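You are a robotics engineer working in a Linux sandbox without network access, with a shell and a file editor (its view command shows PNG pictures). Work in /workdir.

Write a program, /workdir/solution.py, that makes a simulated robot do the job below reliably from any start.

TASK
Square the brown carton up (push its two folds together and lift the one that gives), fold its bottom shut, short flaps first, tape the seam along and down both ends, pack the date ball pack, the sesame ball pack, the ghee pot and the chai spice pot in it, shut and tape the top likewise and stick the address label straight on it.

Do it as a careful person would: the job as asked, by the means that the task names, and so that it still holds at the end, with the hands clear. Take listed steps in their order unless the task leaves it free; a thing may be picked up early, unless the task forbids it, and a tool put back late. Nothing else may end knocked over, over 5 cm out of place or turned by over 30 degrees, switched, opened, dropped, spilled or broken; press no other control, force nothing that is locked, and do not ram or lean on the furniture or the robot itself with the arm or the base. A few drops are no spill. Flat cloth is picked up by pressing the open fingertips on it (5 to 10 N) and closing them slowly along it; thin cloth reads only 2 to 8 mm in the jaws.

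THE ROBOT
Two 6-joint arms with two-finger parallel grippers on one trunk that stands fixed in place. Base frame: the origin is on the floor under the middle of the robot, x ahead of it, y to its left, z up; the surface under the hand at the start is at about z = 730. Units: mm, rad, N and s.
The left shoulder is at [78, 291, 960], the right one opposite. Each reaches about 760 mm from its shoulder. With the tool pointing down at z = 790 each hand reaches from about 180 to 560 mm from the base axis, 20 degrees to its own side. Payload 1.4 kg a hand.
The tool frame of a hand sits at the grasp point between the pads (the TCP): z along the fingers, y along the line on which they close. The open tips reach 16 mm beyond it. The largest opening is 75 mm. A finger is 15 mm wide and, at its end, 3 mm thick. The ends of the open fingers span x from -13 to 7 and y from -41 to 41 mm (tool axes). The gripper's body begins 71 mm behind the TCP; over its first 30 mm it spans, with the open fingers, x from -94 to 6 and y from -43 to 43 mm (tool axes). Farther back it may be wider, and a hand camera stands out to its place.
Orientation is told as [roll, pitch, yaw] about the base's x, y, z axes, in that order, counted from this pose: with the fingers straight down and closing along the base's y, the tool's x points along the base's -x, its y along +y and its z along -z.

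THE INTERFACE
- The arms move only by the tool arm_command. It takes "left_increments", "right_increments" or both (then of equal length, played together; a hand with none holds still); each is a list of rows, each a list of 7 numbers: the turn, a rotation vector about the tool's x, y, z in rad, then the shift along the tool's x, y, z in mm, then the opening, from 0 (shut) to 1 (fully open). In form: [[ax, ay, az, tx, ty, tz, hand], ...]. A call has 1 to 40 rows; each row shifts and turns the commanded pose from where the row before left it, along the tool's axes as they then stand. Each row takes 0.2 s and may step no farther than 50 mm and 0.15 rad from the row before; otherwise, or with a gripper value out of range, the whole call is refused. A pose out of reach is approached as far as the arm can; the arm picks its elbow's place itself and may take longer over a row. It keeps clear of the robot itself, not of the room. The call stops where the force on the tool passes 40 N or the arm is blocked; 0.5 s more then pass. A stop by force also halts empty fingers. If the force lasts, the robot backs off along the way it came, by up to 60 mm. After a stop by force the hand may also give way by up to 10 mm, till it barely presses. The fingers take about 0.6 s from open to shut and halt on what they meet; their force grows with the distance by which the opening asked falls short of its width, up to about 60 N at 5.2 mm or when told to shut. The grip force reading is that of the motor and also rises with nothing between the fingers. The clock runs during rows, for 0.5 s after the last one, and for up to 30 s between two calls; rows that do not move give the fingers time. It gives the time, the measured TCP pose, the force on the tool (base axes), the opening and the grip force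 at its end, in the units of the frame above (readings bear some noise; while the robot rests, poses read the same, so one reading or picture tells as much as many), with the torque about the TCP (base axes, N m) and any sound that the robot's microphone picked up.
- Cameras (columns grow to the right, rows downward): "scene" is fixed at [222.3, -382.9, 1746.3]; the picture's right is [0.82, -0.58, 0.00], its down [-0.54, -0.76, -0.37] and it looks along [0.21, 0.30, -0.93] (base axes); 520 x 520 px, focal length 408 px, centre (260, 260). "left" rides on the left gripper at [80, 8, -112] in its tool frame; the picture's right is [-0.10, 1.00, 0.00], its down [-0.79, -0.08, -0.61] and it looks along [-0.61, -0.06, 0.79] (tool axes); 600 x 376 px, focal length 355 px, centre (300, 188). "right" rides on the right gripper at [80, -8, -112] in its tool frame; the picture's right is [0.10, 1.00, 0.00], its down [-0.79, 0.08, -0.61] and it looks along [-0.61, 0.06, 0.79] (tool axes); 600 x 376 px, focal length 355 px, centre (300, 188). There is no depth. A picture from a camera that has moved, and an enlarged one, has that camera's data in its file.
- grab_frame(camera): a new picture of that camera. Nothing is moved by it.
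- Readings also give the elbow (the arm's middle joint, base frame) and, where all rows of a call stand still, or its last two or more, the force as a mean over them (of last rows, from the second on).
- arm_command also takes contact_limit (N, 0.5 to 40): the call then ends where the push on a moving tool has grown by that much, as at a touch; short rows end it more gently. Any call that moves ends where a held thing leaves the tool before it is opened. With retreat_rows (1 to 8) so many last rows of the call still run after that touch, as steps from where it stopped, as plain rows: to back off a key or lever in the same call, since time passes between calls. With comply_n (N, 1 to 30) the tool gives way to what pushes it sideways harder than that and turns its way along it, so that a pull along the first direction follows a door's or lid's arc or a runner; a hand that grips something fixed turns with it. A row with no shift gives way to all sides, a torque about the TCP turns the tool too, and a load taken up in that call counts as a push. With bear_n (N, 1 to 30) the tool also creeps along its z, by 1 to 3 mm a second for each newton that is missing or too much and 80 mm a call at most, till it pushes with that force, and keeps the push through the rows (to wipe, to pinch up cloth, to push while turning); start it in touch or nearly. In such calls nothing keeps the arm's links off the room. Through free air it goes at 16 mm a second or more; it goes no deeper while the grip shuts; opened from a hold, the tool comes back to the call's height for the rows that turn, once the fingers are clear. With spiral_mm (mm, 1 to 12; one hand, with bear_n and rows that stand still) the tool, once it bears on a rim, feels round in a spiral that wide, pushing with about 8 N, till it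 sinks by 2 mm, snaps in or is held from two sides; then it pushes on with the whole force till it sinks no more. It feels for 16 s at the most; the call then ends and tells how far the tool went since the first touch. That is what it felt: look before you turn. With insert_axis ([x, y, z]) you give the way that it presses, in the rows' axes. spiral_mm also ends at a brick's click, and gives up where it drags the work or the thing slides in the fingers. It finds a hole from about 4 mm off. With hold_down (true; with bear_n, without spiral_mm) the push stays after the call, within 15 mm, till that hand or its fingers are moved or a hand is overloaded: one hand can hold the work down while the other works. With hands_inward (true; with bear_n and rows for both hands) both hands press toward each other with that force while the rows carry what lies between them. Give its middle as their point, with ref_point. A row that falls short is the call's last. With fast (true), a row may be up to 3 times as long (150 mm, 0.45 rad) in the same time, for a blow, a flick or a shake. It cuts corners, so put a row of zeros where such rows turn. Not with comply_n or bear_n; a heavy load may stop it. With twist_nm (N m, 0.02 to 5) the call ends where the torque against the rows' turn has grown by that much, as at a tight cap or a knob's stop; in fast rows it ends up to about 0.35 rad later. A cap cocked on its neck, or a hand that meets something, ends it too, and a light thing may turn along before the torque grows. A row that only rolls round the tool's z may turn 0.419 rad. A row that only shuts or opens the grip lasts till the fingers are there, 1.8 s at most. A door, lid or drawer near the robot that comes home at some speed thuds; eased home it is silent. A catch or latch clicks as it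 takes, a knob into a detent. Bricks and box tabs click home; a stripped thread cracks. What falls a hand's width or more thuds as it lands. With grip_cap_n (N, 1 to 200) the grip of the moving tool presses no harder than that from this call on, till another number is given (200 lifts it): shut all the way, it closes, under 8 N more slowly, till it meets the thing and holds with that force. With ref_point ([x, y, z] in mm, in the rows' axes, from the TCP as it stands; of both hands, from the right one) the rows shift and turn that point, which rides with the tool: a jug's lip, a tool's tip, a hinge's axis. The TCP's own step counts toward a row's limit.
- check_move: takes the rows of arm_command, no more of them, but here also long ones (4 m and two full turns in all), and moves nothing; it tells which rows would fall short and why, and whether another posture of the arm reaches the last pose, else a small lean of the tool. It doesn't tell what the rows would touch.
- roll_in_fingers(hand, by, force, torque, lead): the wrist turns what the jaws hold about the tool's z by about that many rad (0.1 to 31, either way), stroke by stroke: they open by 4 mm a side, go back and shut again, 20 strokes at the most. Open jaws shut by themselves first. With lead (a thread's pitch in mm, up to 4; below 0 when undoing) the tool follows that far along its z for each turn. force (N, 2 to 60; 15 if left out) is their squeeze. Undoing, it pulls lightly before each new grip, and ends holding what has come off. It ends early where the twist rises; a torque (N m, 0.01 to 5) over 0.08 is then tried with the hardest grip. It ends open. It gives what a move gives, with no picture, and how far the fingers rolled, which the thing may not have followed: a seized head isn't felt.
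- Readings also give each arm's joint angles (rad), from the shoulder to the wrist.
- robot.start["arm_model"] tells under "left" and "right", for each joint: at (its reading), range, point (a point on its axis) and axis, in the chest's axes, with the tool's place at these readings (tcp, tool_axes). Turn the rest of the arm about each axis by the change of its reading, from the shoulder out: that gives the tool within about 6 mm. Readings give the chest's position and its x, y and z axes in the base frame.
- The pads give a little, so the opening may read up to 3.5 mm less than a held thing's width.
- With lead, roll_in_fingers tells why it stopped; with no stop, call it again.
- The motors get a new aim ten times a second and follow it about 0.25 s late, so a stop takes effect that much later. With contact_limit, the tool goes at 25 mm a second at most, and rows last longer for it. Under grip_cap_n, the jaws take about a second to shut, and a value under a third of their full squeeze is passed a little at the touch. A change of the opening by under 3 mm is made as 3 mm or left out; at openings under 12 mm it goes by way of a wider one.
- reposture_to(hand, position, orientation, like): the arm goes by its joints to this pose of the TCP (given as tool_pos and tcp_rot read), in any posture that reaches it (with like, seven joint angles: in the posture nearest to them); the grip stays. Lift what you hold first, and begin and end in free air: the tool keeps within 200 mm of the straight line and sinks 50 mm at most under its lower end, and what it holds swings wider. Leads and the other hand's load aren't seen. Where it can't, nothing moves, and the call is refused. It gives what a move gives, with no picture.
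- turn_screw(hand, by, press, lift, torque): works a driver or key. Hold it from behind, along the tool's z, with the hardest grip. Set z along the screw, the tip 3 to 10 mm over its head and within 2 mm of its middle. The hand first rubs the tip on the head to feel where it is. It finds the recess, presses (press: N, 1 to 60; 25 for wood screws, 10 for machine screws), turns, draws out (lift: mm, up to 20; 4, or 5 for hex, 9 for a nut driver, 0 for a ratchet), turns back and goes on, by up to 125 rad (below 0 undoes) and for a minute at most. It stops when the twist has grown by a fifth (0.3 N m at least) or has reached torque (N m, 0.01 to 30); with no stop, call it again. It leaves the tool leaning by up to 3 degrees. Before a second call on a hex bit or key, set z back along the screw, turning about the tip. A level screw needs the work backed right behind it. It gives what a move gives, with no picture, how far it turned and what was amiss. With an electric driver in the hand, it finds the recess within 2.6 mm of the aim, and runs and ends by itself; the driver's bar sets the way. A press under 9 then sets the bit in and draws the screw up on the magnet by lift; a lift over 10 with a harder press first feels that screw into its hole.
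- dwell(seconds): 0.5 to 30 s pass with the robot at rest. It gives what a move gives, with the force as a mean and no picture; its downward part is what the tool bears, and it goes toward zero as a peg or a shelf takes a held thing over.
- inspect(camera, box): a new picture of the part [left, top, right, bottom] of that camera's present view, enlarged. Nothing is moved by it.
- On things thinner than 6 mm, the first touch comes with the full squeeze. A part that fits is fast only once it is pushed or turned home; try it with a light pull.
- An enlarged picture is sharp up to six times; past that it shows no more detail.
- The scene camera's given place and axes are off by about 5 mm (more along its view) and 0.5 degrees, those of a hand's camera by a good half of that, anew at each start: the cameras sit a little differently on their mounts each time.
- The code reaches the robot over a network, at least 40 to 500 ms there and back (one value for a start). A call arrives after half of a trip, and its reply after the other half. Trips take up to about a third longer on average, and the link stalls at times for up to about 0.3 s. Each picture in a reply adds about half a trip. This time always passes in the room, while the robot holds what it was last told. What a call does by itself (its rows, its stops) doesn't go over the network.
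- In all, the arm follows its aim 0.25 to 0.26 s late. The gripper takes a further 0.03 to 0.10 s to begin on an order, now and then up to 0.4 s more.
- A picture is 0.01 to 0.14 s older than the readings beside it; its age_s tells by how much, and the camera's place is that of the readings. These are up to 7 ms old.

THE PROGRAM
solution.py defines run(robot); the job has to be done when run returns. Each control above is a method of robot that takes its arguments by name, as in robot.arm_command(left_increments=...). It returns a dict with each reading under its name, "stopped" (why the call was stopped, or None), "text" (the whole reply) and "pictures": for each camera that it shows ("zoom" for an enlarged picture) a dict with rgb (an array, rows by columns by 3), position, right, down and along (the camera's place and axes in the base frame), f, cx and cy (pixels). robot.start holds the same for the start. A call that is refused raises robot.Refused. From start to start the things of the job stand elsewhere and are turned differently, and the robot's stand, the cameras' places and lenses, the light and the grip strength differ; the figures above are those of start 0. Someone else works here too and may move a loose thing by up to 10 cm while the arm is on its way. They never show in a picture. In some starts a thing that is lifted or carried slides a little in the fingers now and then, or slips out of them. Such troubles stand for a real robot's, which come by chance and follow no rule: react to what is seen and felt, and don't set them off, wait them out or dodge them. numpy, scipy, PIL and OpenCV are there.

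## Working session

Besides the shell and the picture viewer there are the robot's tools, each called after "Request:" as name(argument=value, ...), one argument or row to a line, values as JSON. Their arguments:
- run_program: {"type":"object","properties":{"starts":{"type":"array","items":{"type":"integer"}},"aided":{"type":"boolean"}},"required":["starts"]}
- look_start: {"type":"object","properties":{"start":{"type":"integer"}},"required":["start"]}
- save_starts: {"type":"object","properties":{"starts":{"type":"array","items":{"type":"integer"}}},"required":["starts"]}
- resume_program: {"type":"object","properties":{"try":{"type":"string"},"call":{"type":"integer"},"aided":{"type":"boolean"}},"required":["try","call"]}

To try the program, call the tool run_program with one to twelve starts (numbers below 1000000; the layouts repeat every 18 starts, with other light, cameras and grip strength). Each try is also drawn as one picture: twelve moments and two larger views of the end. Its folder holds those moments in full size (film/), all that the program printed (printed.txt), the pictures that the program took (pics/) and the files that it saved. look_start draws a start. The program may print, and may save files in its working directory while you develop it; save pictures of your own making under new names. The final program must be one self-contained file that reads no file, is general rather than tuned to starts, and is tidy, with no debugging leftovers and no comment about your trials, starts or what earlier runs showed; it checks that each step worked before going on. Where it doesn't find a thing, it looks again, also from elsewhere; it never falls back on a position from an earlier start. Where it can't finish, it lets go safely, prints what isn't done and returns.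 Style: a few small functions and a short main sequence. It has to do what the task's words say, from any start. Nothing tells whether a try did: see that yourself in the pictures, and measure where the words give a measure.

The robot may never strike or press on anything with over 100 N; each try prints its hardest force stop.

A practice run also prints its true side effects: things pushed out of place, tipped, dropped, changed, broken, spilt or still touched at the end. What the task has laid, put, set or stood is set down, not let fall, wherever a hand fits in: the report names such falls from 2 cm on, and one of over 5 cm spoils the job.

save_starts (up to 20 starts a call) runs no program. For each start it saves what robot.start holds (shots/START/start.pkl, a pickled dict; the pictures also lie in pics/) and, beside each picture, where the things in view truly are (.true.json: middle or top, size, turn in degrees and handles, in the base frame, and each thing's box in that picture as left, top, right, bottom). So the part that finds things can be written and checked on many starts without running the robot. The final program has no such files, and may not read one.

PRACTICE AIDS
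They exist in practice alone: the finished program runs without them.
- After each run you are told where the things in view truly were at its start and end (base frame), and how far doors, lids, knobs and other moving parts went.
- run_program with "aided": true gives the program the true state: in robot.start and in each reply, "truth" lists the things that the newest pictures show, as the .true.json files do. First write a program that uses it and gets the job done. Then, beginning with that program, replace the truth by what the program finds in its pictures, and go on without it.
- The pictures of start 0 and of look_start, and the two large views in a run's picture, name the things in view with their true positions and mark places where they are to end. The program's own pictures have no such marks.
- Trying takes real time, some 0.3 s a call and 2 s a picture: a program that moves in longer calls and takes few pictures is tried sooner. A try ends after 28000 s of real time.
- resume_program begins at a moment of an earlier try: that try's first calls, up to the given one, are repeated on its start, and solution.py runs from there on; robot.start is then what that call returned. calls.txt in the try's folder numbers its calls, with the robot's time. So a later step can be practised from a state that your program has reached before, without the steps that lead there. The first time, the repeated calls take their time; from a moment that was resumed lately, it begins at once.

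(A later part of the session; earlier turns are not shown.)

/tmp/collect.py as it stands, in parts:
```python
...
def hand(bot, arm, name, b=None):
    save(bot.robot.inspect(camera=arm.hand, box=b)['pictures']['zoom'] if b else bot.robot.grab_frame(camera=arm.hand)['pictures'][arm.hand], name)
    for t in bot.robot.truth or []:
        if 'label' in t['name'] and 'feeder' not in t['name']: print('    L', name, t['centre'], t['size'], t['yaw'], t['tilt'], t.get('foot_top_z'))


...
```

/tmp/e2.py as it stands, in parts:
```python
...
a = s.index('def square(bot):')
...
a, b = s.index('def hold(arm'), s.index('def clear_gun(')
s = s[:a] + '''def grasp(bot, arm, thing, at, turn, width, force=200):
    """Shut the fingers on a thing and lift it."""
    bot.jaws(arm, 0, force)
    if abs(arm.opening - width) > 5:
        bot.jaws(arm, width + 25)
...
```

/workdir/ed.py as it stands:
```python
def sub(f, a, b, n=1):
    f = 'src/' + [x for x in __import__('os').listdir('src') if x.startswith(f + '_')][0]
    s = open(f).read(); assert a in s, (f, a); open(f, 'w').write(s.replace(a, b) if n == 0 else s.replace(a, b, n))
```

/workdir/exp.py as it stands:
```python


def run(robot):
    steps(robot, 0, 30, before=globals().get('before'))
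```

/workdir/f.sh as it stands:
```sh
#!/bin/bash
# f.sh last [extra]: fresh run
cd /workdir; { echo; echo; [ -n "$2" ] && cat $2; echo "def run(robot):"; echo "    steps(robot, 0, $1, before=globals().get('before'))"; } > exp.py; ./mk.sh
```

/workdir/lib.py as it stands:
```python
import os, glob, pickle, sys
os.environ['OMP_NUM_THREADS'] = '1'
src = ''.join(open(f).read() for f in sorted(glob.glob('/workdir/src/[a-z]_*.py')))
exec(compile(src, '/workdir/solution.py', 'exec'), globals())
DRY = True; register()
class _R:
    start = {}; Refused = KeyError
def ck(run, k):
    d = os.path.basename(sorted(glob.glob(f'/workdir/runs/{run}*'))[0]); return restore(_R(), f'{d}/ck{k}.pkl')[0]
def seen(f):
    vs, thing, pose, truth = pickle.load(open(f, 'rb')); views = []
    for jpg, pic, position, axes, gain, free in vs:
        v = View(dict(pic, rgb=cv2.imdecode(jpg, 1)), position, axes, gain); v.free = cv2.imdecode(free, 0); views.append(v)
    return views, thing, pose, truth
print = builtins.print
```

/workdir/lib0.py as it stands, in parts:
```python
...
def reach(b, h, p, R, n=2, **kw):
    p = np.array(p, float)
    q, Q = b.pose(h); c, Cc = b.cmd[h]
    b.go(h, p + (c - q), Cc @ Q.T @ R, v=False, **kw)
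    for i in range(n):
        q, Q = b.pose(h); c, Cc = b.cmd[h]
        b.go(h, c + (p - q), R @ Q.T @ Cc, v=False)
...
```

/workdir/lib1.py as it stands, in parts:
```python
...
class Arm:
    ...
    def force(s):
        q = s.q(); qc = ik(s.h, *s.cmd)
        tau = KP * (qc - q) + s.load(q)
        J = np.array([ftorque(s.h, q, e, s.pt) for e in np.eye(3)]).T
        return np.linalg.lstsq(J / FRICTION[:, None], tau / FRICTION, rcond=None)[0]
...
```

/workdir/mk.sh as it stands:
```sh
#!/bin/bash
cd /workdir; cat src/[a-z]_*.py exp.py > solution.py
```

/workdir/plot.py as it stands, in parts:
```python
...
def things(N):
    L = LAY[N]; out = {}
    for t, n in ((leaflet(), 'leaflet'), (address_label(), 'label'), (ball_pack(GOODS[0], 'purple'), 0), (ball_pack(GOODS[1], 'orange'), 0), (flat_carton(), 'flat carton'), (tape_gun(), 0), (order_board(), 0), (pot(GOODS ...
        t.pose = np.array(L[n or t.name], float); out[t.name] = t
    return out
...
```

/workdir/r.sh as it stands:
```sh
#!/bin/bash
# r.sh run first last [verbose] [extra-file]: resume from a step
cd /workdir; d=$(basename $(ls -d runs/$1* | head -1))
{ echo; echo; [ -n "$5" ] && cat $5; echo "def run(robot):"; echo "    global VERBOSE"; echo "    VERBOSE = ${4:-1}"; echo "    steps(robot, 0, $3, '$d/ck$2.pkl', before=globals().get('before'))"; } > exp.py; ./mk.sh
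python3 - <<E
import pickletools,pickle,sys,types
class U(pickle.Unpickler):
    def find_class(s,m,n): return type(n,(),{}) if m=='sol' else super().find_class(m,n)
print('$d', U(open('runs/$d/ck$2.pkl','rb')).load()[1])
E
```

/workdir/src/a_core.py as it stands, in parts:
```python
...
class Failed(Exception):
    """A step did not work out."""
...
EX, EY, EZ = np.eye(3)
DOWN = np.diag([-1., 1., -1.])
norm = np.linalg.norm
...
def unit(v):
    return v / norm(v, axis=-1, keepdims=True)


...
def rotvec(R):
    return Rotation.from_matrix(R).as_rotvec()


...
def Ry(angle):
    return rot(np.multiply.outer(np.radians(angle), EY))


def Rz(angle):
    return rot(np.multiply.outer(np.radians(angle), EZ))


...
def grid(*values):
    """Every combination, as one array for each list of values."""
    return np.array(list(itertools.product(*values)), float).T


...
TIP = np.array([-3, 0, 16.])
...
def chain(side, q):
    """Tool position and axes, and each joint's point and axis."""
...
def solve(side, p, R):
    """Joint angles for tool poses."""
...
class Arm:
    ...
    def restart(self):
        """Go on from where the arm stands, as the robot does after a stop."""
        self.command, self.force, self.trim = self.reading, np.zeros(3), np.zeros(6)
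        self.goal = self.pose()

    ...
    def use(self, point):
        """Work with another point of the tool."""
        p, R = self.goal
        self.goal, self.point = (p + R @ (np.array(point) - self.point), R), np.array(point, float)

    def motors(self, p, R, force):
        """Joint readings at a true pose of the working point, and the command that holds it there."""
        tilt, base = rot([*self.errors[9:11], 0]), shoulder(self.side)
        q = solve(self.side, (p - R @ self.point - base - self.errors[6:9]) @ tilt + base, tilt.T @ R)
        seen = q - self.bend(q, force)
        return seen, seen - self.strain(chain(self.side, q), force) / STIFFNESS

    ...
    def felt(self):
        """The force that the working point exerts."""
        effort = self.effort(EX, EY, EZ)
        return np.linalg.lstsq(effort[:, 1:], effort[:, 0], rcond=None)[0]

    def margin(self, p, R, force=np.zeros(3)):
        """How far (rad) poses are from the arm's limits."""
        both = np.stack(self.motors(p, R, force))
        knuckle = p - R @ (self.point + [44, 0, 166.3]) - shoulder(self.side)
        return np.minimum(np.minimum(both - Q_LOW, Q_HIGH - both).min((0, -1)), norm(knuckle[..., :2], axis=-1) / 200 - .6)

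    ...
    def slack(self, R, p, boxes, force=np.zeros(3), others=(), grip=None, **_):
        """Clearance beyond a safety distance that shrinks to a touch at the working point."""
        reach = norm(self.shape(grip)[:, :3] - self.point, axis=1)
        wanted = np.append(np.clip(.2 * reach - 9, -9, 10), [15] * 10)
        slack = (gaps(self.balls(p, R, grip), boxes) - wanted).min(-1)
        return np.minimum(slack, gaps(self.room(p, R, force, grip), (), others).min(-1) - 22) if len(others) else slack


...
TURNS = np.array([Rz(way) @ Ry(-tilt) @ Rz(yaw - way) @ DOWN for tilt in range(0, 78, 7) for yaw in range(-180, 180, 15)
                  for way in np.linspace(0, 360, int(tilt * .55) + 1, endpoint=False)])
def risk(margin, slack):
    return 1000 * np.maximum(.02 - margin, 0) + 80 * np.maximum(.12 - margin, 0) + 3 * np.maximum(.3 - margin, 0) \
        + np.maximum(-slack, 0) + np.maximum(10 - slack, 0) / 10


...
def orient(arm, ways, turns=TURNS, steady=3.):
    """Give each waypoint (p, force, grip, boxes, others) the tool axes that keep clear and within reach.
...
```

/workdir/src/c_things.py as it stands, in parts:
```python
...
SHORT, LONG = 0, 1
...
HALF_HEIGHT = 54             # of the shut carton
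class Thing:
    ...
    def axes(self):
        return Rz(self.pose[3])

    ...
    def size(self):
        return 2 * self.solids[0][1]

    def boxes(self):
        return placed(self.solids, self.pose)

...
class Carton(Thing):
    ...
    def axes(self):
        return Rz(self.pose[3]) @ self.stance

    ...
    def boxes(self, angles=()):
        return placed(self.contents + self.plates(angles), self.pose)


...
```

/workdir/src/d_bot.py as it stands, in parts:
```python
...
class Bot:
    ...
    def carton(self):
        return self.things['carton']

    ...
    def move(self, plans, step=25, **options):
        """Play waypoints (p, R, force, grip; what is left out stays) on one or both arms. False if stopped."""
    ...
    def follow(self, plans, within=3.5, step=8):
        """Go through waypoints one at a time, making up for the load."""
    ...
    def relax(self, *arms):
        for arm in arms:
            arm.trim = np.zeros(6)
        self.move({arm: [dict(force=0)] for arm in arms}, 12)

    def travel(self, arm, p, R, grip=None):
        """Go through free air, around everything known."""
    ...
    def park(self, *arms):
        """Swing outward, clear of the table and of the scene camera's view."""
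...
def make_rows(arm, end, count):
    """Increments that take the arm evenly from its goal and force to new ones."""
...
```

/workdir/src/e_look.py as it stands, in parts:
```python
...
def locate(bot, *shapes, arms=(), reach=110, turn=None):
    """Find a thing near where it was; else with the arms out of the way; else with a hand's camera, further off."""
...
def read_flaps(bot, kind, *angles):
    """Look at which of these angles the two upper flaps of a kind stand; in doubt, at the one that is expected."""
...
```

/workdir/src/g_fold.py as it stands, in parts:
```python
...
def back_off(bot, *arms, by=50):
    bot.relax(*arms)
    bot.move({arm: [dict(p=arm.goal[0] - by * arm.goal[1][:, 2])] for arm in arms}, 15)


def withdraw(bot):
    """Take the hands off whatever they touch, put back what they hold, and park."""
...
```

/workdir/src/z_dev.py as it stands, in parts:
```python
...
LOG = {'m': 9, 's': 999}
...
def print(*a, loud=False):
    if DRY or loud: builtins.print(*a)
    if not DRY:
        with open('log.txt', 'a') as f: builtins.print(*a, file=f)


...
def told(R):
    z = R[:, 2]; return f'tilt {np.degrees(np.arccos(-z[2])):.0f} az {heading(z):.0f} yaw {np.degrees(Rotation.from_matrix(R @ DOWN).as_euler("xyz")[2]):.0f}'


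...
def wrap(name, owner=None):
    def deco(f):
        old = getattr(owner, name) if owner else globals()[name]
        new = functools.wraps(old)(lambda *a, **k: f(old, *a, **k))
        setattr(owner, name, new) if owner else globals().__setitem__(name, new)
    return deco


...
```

View /workdir/v/a.png

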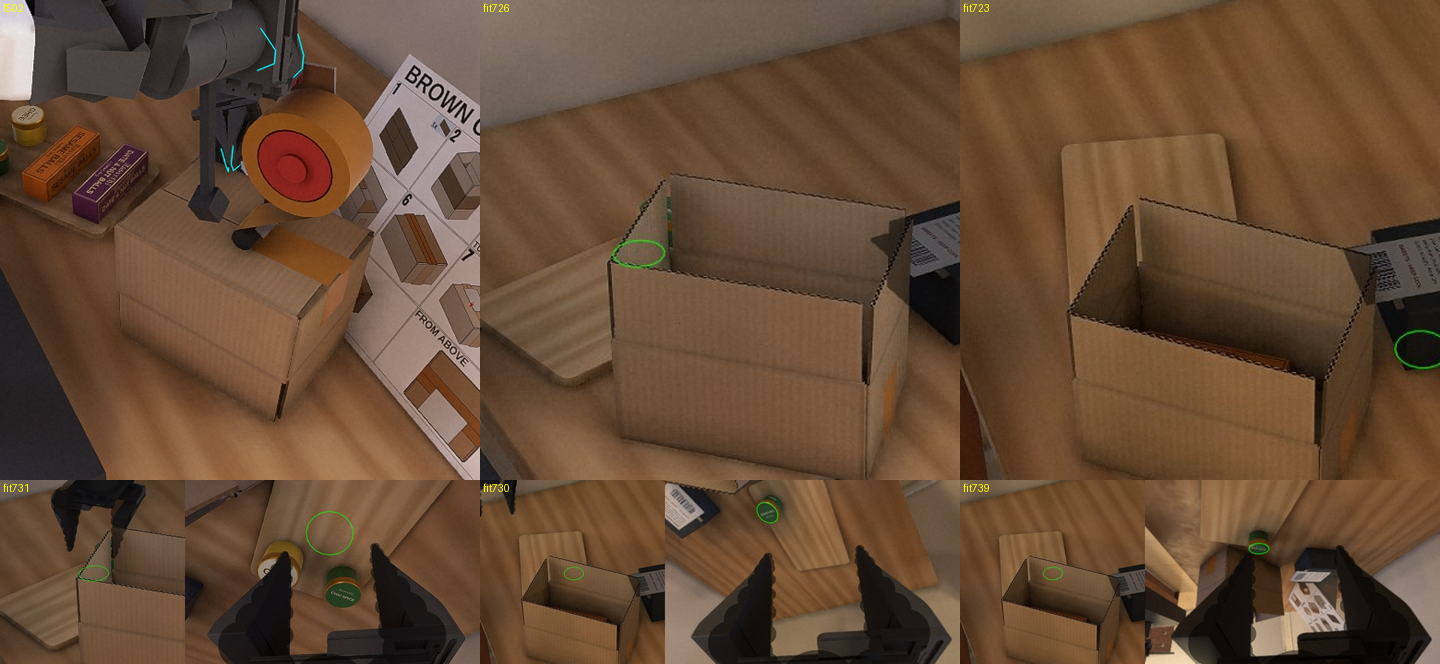

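```bash
cd /workdir && cat > /tmp/e4.py <<'E'
from ed import sub
sub('e', """    name = shapes[0].name
    covered = [b for other in ('leaflet', 'label') if other in bot.things and name not in (other, 'carton') for b in bot.things[other].boxes()]
""", """    name = shapes[0].name
    covered = [] if 'carton' in name else [b for other in {'leaflet', 'label', 'carton'} & set(bot.things) - {name} for b in bot.things[other].boxes()]
""")
sub('i', """    thing = locate(bot, bot.things[name])
    width = thing.size[1]
""", """    thing = bot.things[name]
    width = thing.size[1]
""")
sub('g', """    bot.relax(pusher)
    bot.move({pusher: [dict(way, force=0) for way in plans[pusher][-2::-1]]}, 15)
    back_off(bot, holder)
    carton.angle, carton.angles[1, SHORT, side] = 86, 36
    if not read_flaps(bot, SHORT, 0, 36)[side]:
        raise Failed('the flap has not bent')
""", """    print('  crease felt', pusher.felt() @ unit(pusher.force))
    if pusher.felt() @ unit(pusher.force) < 1.5:
        raise Failed('the finger has missed the flap')
    bot.relax(pusher)
    bot.move({pusher: [dict(way, force=0) for way in plans[pusher][-2::-1]]}, 15)
    back_off(bot, holder)
    carton.angle, carton.angles[1, SHORT, side] = 86, 36
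    bot.park()
""")
E
python3 /tmp/e4.py; cat > /tmp/x.py <<'E'
MOST_TRIES = 1
@wrap('move', Bot)
def _(old, bot, plans, *a, **k):
    r = old(bot, plans, *a, **k)
    L = bot.left
    if L.force.any() or L in plans: print('      defl', np.round(solve(1, *L.command) - L.q, 2), told(L.goal[1]), 'moved', [a.hand[0] for a in plans])
    return r
E
./r.sh 093_start1 10 10 2 /tmp/x.py; sed -n 486,510p runs/093_start1/calls.txt | tr '\n' ';'
```

```text
093_start1 438
486 970.6 s arm_command;487 972.5 s arm_command;488 975.6 s arm_command;489 977.5 s arm_command;490 986.2 s arm_command;491 987.5 s arm_command;492 988.5 s arm_command;493 989.4 s arm_command;494 990.3 s arm_command;495 992.6 s arm_command;496 995.4 s arm_command;497 996.3 s arm_command;498 1000.7 s arm_command;499 1001.6 s arm_command;500 1005.7 s arm_command;501 1007.2 s arm_command;502 1008.0 s arm_command;503 1008.2 s inspect;504 1010.3 s arm_command;505 1016.9 s arm_command;506 1025.9 s arm_command;507 1027.2 s arm_command;508 1027.3 s inspect;
```

Request:
resume_program(
  try="093_start1",
  call=438,
  aided=true,
)

```text
start 1: the program ran to its end; ended at 1093 s after 114 calls; force stops 0; side effects: none; picture: runs/094_start1/film.png
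truly, at the start (base frame, mm): brown carton middle [327.0, -235.0, 732.0], turned -92.0 degrees; date ball pack middle [380.0, 35.0, 761.0], turned -148.0 degrees; brown carton inside top [282.0, -233.0, 808.0], turned -92.0 degrees; sesame ball pack middle [335.0, 106.0, 761.0], turned -148.0 degrees; ghee pot middle [322.0, 211.0, 763.0], turned -148.0 degrees; chai spice pot middle [246.0, 163.0, 761.0], turned -148.0 degrees; address label middle [587.0, -53.0, 805.0], turned -93.0 degrees; brown carton left wall middle [328.0, -199.0, 738.0], turned to 2.0 degrees (shut 90.0, open 0.0); brown carton left bottom flap middle [243.0, -196.0, 738.0], turned to 0.0 degrees (shut 90.0, open 0.0); brown carton front bottom flap middle [238.0, -231.0, 732.0], turned to 0.0 degrees (shut 90.0, open 0.0); brown carton left top flap middle [413.0, -202.0, 738.0], turned to 0.0 degrees (shut 90.0, open 0.0); brown carton front top flap middle [416.0, -238.0, 732.0], turned to 0.0 degrees (shut 90.0, open 0.0); order board middle [327.0, 119.0, 736.0], turned -148.0 degrees; brown carton back wall middle [322.0, -384.0, 741.0], turned to 178.0 degrees (shut 90.0, open 0.0); brown carton back bottom flap middle [233.0, -381.0, 741.0], turned to 0.0 degrees (shut 90.0, open 0.0); brown carton back top flap middle [410.0, -388.0, 741.0], turned to 0.0 degrees (shut 90.0, open 0.0)
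truly, at the end (base frame, mm): brown carton middle [325.0, -294.0, 856.0], turned -61.0 degrees; date ball pack middle [380.0, 35.0, 761.0], turned -148.0 degrees; brown carton inside top [392.0, -257.0, 901.0], turned -61.0 degrees; sesame ball pack middle [335.0, 106.0, 761.0], turned -148.0 degrees; ghee pot middle [322.0, 211.0, 763.0], turned -148.0 degrees; chai spice pot middle [246.0, 163.0, 761.0], turned -148.0 degrees; address label middle [587.0, -53.0, 805.0], turned -93.0 degrees; order board middle [327.0, 119.0, 736.0], turned -148.0 degrees; red tape gun middle [283.0, -532.0, 759.0], turned 19.0 degrees
truly, parts that move: brown carton left wall turns from 90 (shut) to 0 (open) degrees: 2 at the start, 2 to 135 on the way, 88.1 at the end; brown carton left bottom flap turns from 90 (shut) to 0 (open) degrees: 0 at the start, 0 to 103.1 on the way, 89.9 at the end; brown carton front bottom flap turns from 90 (shut) to 0 (open) degrees: 0 at the start, -2.3 to 90.5 on the way, 90.2 at the end; brown carton left top flap turns from 90 (shut) to 0 (open) degrees: 0 at the start, 0 to 2.2 on the way, 0.8 at the end; brown carton front top flap turns from 90 (shut) to 0 (open) degrees: 0 at the start, -1.3 to 6.1 on the way, 1 at the end; brown carton back wall turns from 90 (shut) to 0 (open) degrees: 178 at the start, 45 to 178 on the way, 91.9 at the end; brown carton back bottom flap turns from 90 (shut) to 0 (open) degrees: 0 at the start, -3.7 to 90.3 on the way, 90 at the end; brown carton back top flap turns from 90 (shut) to 0 (open) degrees: 0 at the start, -0.4 to 6.1 on the way, 0.5 at the end
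END 11 @ 552
```

```bash
cd /workdir && grep -n "" runs/094_start1/log.txt | sed -n '28,400p' | cut -d: -f2- | awk '/defl/{printf "%s\n", $0; next} /^ +[0-9]+ +l /{print; next} /!!|#|T |see/{print}' | cut -c1-135 | awk 'NR<22 || /!!/ || (NR%4==0)' | head -70
```

```text
    463  l [ 372.4 -204.3  948.6] e [-0.7  0.1 -1.4] [-0.   0.1 -0.3] F [ 0.3 -0.6 -1.6] o 75.0
      defl [0. 0. 0. 0. 0. 0.] tilt 45 az -62 yaw -62 moved ['l']
    464  l [ 373.5 -203.1  931.1] e [ 0.4  1.3 -3.9] [ 0.2  0.2 -0.1] F [ 0.2 -0.4 -6.2] o 66.1
      defl [0.  0.1 0.  0.1 0.  0. ] tilt 45 az -62 yaw -62 moved ['l']
    465  l [ 372.7 -203.1  918.3] e [-0.4  1.3 -3.7] [ 0.3 -0.3 -0.1] F [  0.2  -0.6 -11.4] o 53.7
      defl [0.  0.1 0.1 0.2 0.  0. ] tilt 45 az -62 yaw -62 moved ['l']
    466  l [ 372.1 -203.7  917. ] e [-1.   0.7  1. ] [-0.3 -0.1  0.2] F [  0.9  -1.6 -15.6] o 46.4
      defl [0.  0.1 0.1 0.2 0.  0. ] tilt 45 az -62 yaw -62 moved ['l']
      defl [0.  0.1 0.1 0.2 0.  0. ] tilt 45 az -62 yaw -62 moved ['r']
      defl [0.  0.1 0.1 0.2 0.  0. ] tilt 45 az -62 yaw -62 moved ['r']
      defl [0.  0.1 0.1 0.2 0.  0. ] tilt 45 az -62 yaw -62 moved ['r']
      defl [0.  0.1 0.1 0.2 0.  0. ] tilt 45 az -62 yaw -62 moved ['r']
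      defl [0.  0.1 0.1 0.2 0.  0. ] tilt 45 az -62 yaw -62 moved ['r']
      defl [0.  0.1 0.1 0.2 0.  0. ] tilt 45 az -62 yaw -62 moved ['r']
      defl [0.  0.1 0.1 0.2 0.  0. ] tilt 45 az -62 yaw -62 moved ['r']
      defl [0.  0.1 0.1 0.2 0.  0. ] tilt 45 az -62 yaw -62 moved ['r']
      defl [0.  0.1 0.1 0.2 0.  0. ] tilt 45 az -62 yaw -62 moved ['r']
      defl [0.  0.1 0.1 0.2 0.  0. ] tilt 45 az -62 yaw -62 moved ['r']
      defl [0.  0.1 0.1 0.2 0.  0. ] tilt 45 az -62 yaw -62 moved ['r']
      defl [0.  0.1 0.1 0.2 0.  0. ] tilt 45 az -62 yaw -62 moved ['r']
      defl [0.  0.1 0.1 0.2 0.  0. ] tilt 45 az -62 yaw -62 moved ['r']
      defl [0.  0.1 0.1 0.2 0.  0. ] tilt 45 az -62 yaw -62 moved ['r']
      defl [0.  0.1 0.1 0.2 0.  0. ] tilt 45 az -62 yaw -62 moved ['r']
      defl [0.  0.1 0.1 0.2 0.  0. ] tilt 45 az -62 yaw -62 moved ['r']
      defl [0.  0.1 0.1 0.2 0.  0. ] tilt 45 az -62 yaw -62 moved ['r']
      defl [ 0. -0.  0.  0. -0. -0.] tilt 45 az -62 yaw -62 moved ['l']
      defl [ 0.  0.  0. -0.  0.  0.] tilt 77 az -117 yaw 8 moved ['l']
      defl [ 0.  -0.   0.1 -0.   0.   0. ] tilt 77 az -117 yaw 8 moved ['l']
      defl [ 0.   0.1  0.1  0.   0.1 -0. ] tilt 77 az -117 yaw 8 moved ['l']
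  !! 503 stopped in row 8 (left hand): the arm was blocked (hand on something outside); the commanded pose is now the measured one
    505  l [ 429.7 -174.2  919.1] e [1.8 1.3 8.1] [-0.4 -0.6  0.3] F [ -0.4  -0.3 -13.5] o 0.0
      defl [ 0.   0.1  0.   0.1  0.2 -0. ] tilt 77 az -117 yaw 8 moved ['r']
      defl [ 0.   0.1  0.   0.1  0.2 -0. ] tilt 77 az -117 yaw 8 moved ['r']
  !! 516 heard: rip, rip
      defl [ 0.   0.1  0.   0.1  0.2 -0. ] tilt 77 az -117 yaw 8 moved ['r']
      defl [ 0.   0.1  0.   0.1  0.2 -0. ] tilt 77 az -117 yaw 8 moved ['r']
      defl [ 0.   0.1  0.   0.1  0.2 -0. ] tilt 77 az -117 yaw 8 moved ['r']
      defl [ 0.   0.1  0.   0.1  0.2 -0. ] tilt 77 az -117 yaw 8 moved ['r']
      defl [ 0.   0.1  0.1  0.1  0.2 -0. ] tilt 77 az -117 yaw 8 moved ['r']
      defl [-0.   0.1 -0.2  0.2  0.1 -0.1] tilt 77 az -117 yaw 8 moved ['l']
  !! 541 heard: snap
#10 tape the bottom @438 t1093 cpu 12 m -0.09l[ 439 -124  927] s -5l[ 428 -176  911] g 17 <<< rips 17 snaps 1
```

```bash
cd /workdir && python3 - <<'E'
from lib import *
b = ck('093_start1', '10_1')
for a in b.arms: print(a.hand, a.goal[0], told(a.goal[1]), a.load, a.mass, a.point, a.margin(*a.goal))
print(b.robot.n)
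E
grep -n -A12 "^def withdraw" src/g_fold.py
```

```text
left [ 448.6 -140.3  928.4] tilt 76 az -116 yaw 9 None 0 [-3.  0. 16.] -0.18071345846270345
right [ 371.2 -286.   929.4] tilt 76 az 26 yaw 61 <sol.Thing object at 0x7fcb2c95cd70> 0.5 [180.5  34.   42.9] 0.31144131625793803
504
24:def withdraw(bot):
25-    """Take the hands off whatever they touch, put back what they hold, and park."""
26-    for arm in bot.arms:
27-        arm.goal = arm.pose()
28-    back_off(bot, *bot.arms, by=40)
29-    for arm in sorted(bot.arms, key=lambda arm: arm.mass):
30-        if arm.load:
31-            set_down(bot, arm, *arm.taken)
32-        bot.park(arm)
33-
34-
35-def crease_short_flap(bot, side):
36-    """Bend a short flap in while the other hand pins the lying carton. Between the long flaps it keeps the carton square."""
```

```bash
cd /workdir && python3 - <<'E'
from lib import *
np.set_printoptions(precision=2)
b = ck('093_start1', '10_1'); L = b.left; L.use(TIP)
def give(p, R, f):
    q, c = L.motors(p, R, -f * EZ); (p0, R0), (p1, R1) = chain(1, q)[:2], chain(1, c)[:2]
    print(f, told(R), c - q, 'angle %.2f dist %.0f' % (norm(rotvec(R0.T @ R1)), norm(p1 - p0)))
R = L.goal[1]
for f in (10, 13, 15): give(np.array([428, -176, 911.]), R, f)
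R = Rz(-62) @ Ry(-45) @ DOWN
for f in (12, 14, 15.6, 18): give(np.array([372, -204, 916.]), R, f)
E
grep -h "stopped in" runs/093*/log.txt | cut -c1-100
```

```text
10 tilt 76 az -116 yaw 9 [ 0.    0.07  0.04  0.05  0.16 -0.01] angle 0.22 dist 77
13 tilt 76 az -116 yaw 9 [ 0.    0.09  0.05  0.07  0.21 -0.02] angle 0.28 dist 101
15 tilt 76 az -116 yaw 9 [ 0.    0.1   0.06  0.08  0.24 -0.02] angle 0.33 dist 116
12 tilt 45 az -62 yaw -62 [ 0.    0.09  0.06  0.18  0.01 -0.  ] angle 0.33 dist 106
14 tilt 45 az -62 yaw -62 [ 0.    0.1   0.07  0.21  0.01 -0.  ] angle 0.38 dist 123
15.6 tilt 45 az -62 yaw -62 [ 0.    0.11  0.08  0.23  0.01 -0.  ] angle 0.42 dist 136
18 tilt 45 az -62 yaw -62 [ 0.    0.13  0.09  0.27  0.01 -0.  ] angle 0.49 dist 156
  !! 496 stopped in row 8 (left hand): the arm was blocked (hand on something outside); the commande
  !! 498 stopped in row 16 (left hand): the arm was blocked (hand on something outside); the command
  !! 501 stopped in row 1 (left hand): the arm was blocked (hand on something outside); the commande
  !! 122 stopped in row 2 (right hand): the force on the tool passed its limit at 40 N (the readings
```

```bash
cd /workdir && cat > /tmp/e5.py <<'E'
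from ed import sub
sub('d', """                rows[arm] += make_rows(arm, end, count)
""", """                rows[arm] += make_rows(arm, end, count)
            for arm in plans:
                rows[arm] += [[0] * 6 + [arm.grip]] * (max(map(len, rows.values())) - len(rows[arm]))
""")
sub('d', """            reply = self.robot.arm_command(**{arm.hand + '_increments': rows[arm][i:i + 40] for arm in plans}, **options)
""", """            try:
                reply = self.robot.arm_command(**{arm.hand + '_increments': rows[arm][i:i + 40] for arm in plans}, **options)
            except self.robot.Refused as refusal:
                for arm in plans:
                    arm.restart()
                raise Failed(refusal)
""")
sub('k', "except (Failed, bot.robot.Refused) as", "except Failed as")
sub('k', "suppress(Failed, bot.robot.Refused)", "suppress(Failed)")
sub('k', """    for bot.tries in range(5):
        try:
            step(bot)
            return True
        except Failed as trouble:
            print(f'Trouble while trying to {what}: {trouble}')
        with contextlib.suppress(Failed):
            withdraw(bot)
    return False
""", """    for bot.tries in range(5):
        try:
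            if bot.tries:
                withdraw(bot)
            step(bot)
            return True
        except Failed as trouble:
            print(f'Trouble while trying to {what}: {trouble}')
    with contextlib.suppress(Failed):
        withdraw(bot)
    return False
""")
sub('g', """    bot.relax(*arms)
    bot.move({arm: [dict(p=arm.goal[0] - by * arm.goal[1][:, 2])] for arm in arms}, 15)
""", """    \"\"\"Back along the fingers, or upward where that is out of reach.\"\"\"
    def away(arm, p, R):
        return next((to for to in (p - by * R[:, 2], p + by * EZ, p + by / 2 * EZ) if arm.margin(to, R) > 0), p)
    bot.relax(*arms)
    bot.move({arm: [dict(p=away(arm, *arm.goal))] for arm in arms}, 15)
""")
sub('f', """    bot.move({arm: [dict(p=ways[1]['p'] - (10, 17)[arm is bot.right] * EZ, force=-4 * EZ, grip=ways[1]['grip'] * (1, 1.4)[arm is bot.right])]
              for arm, ways in plans.items()}, 3)
""", """    for depth in range(4, 30, 4):
        bot.move({arm: [dict(p=ways[1]['p'] - depth * EZ, force=-4 * EZ, grip=ways[1]['grip'] * (1, 1.4)[arm is bot.right])]
                  for arm, ways in plans.items() if depth == 4 or arm.felt()[2] > -4}, 3)
""")
sub('h', """def hold_flaps(bot, others):""", '''def bearable(arm, way):
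    """Less force where a joint would give so far that the robot takes the arm for blocked."""
    give = abs(np.subtract(*arm.motors(way['p'], way['R'], way['force']))).max()
    return dict(way, force=way['force'] * .2 / max(give, .2))


def hold_flaps(bot, others):''')
sub('h', "(12, 11, 54), (6, 14, 46))]", "(12, 10, 50), (5, 13, 36))]")
sub('h', "    return {left: ways}\n", "    return {left: [bearable(left, way) for way in ways]}\n")
sub('h', """    x, y, k = grid((25, 60), (-62,), range(len(TURNS)))
    way = dict(p=carton.centre + np.column_stack([x, y, HALF_HEIGHT + 1 + 0 * x]) @ carton.axes.T, turns=TURNS[k.astype(int)],
               force=-13 * EZ, bear=EZ, grip=0, boxes=bot.boxes(), others=others)
    orient(left, [way])
    bot.travel(left, way['p'] + 25 * EZ, way['R'], 0)
    bot.follow({left: [dict(p=way['p'] + 4 * EZ), dict(way, force=-6 * EZ), way]})
""", """    x, y, k = grid((-10, 25, 60, 90), (-63,), range(len(TURNS)))
    way = dict(p=carton.centre + np.column_stack([x, y, HALF_HEIGHT + 2 + 0 * x]) @ carton.axes.T, turns=TURNS[k.astype(int)],
               force=-13 * EZ, bear=EZ, grip=0, boxes=bot.boxes(), others=others)
    way['cost'] = risk(left.margin(way['p'] + 25 * EZ, way['turns']), 10) + 3 * (1 + way['turns'][:, 2, 2])
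    orient(left, [way])
    bot.travel(left, way['p'] + 25 * EZ, way['R'], 0)
    bot.follow({left: [dict(p=way['p'] + 8 * EZ)]})
    bot.follow({left: [dict(way, force=-6 * EZ), bearable(left, way)]}, 10)
""")
E
python3 /tmp/e5.py; cat > dry_hooks.py <<'E'
def _h(G):
    old = G['bearable']
    def f(arm, way):
        r = old(arm, way)
        if np.linalg.norm(way['force']) > 12.5:
            c = G['LOG']['n']().carton
            print('    press', np.round((way['p'] - c.centre) @ c.axes), G['told'](way['R']), 'F %.1f' % -r['force'][2], 'm %.2f s %.0f' % (arm.margin(way['p'], way['R'], r['force']), arm.slack(**r)))
        return r
    G['bearable'] = f
_h(G)
E
(V=-1 python3 dry.py 0-30 3 6 > /tmp/d1.txt 2>&1 & V=-1 python3 dry.py 0-30 16 17 > /tmp/d2.txt 2>&1; wait; cat /tmp/d1.txt /tmp/d2.txt | grep -v "crease felt\|label turn" | cut -c1-200)
```

```text
Traceback (most recent call last):
  File "/workdir/dry.py", line 31, in <module>
    if os.path.exists('/workdir/dry_hooks.py'): exec(open('/workdir/dry_hooks.py').read(), G)
                                                ~~~~^^^^^^^^^^^^^^^^^^^^^^^^^^^^^^^^^^^^^^^^^
  File "<string>", line 10, in <module>
NameError: name 'G' is not defined
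Traceback (most recent call last):
  File "/workdir/dry.py", line 31, in <module>
    if os.path.exists('/workdir/dry_hooks.py'): exec(open('/workdir/dry_hooks.py').read(), G)
                                                ~~~~^^^^^^^^^^^^^^^^^^^^^^^^^^^^^^^^^^^^^^^^^
  File "<string>", line 10, in <module>
NameError: name 'G' is not defined
```

```bash
cd /workdir && cat > dry_hooks.py <<'E'
@wrap('bearable')
def _(old, arm, way):
    r = old(arm, way)
    if norm(way['force']) > 12.5:
        c = LOG['n']().carton
        print('    press', np.round((way['p'] - c.centre) @ c.axes), told(way['R']), 'F %.1f' % -r['force'][2], 'm %.2f s %.0f' % (arm.margin(way['p'], way['R'], r['force']), arm.slack(**r)))
    return r
E
(V=-1 python3 dry.py 0-30 3 6 > /tmp/d1.txt 2>&1 & V=-1 python3 dry.py 0-30 16 17 > /tmp/d2.txt 2>&1; wait; cat /tmp/d1.txt /tmp/d2.txt | grep -v "crease felt\|label turn" | cut -c1-200)
```

```text
=== layout 3
#2 square the carton up @19 t130 cpu 1 m 0.10 s -20r[ 260 -472  748] g 24 <<<
#6 crease the left short flap @94 t259 cpu 6 m 0.16 s -13l[ 271 -157  787] g 11 <<<
    press [60.  0. 59.] tilt 45 az -52 yaw -52 F 13.0 m 0.99 s 23
    press [ 90. -63.  56.] tilt 56 az -105 yaw -15 F 13.0 m 0.46 s 7
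#12 pack the date ball pack @317 t796 cpu 11 m 0.09 s -8l[ 332 -207  786] g 15 <<<
#14 draw the packs clear of the flaps @377 t859 cpu 0 m 0.30 s -6l[ 379 -234  758] g 35 <<<
    press [60.  0. 59.] tilt 45 az -49 yaw -49 F 13.0 m 1.12 s 22
    press [ 90. -63.  56.] tilt 42 az -105 yaw -15 F 13.0 m 0.40 s 8
END 22 @ 663
station [ 440. -200.  128.] [ 330. -150.  124.] real 199
=== layout 6
    press [60.  0. 59.] tilt 45 az -54 yaw -54 F 13.0 m 1.02 s 23
    press [ 90. -63.  56.] tilt 56 az -105 yaw 49 F 12.2 m 0.38 s 2
#14 draw the packs clear of the flaps @373 t832 cpu 0 m 0.51 s -6l[ 386 -209  758] g 33 <<<
    press [60.  0. 59.] tilt 45 az -54 yaw -54 F 13.0 m 1.16 s 22
    press [ 90. -63.  56.] tilt 56 az -105 yaw -15 F 13.0 m 0.46 s 7
END 22 @ 656
station [ 430. -190.  126.] [ 330. -130.  126.] real 191
=== layout 16
    press [60.  0. 59.] tilt 45 az -52 yaw -52 F 13.0 m 0.64 s 23
    press [ 90. -63.  56.] tilt 63 az -93 yaw -8 F 13.0 m 0.47 s 6
#12 pack the date ball pack @317 t813 cpu 11 m -0.06r[ 574 -344  782] s -4l[ 323 -187  770] g 11 <<<
#14 draw the packs clear of the flaps @377 t877 cpu 0 m 0.64 s -6l[ 369 -204  758] g 38 <<<
    press [60.  0. 59.] tilt 45 az -49 yaw -49 F 13.0 m 0.78 s 22
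    press [ 90. -63.  56.] tilt 49 az -93 yaw -22 F 13.0 m 0.40 s 6
END 22 @ 659
station [ 480. -230.  128.] [ 320. -120.  124.] real 179
=== layout 17
    press [60.  0. 59.] tilt 45 az -52 yaw -52 F 13.0 m 0.99 s 23
    press [ 90. -63.  56.] tilt 56 az -105 yaw -15 F 13.0 m 0.46 s 7
#14 draw the packs clear of the flaps @355 t815 cpu 0 m 0.73 s -6l[ 389 -177  758] g 33 <<<
    press [60.  0. 59.] tilt 45 az -52 yaw -52 F 13.0 m 1.12 s 22
    press [ 90. -63.  56.] tilt 49 az -93 yaw -22 F 13.0 m 0.67 s 6
END 22 @ 640
station [ 440. -200.  128.] [ 330. -100.  128.] real 200
```

```bash
cd /workdir && ./f.sh 30
```

```text
(no output)
```

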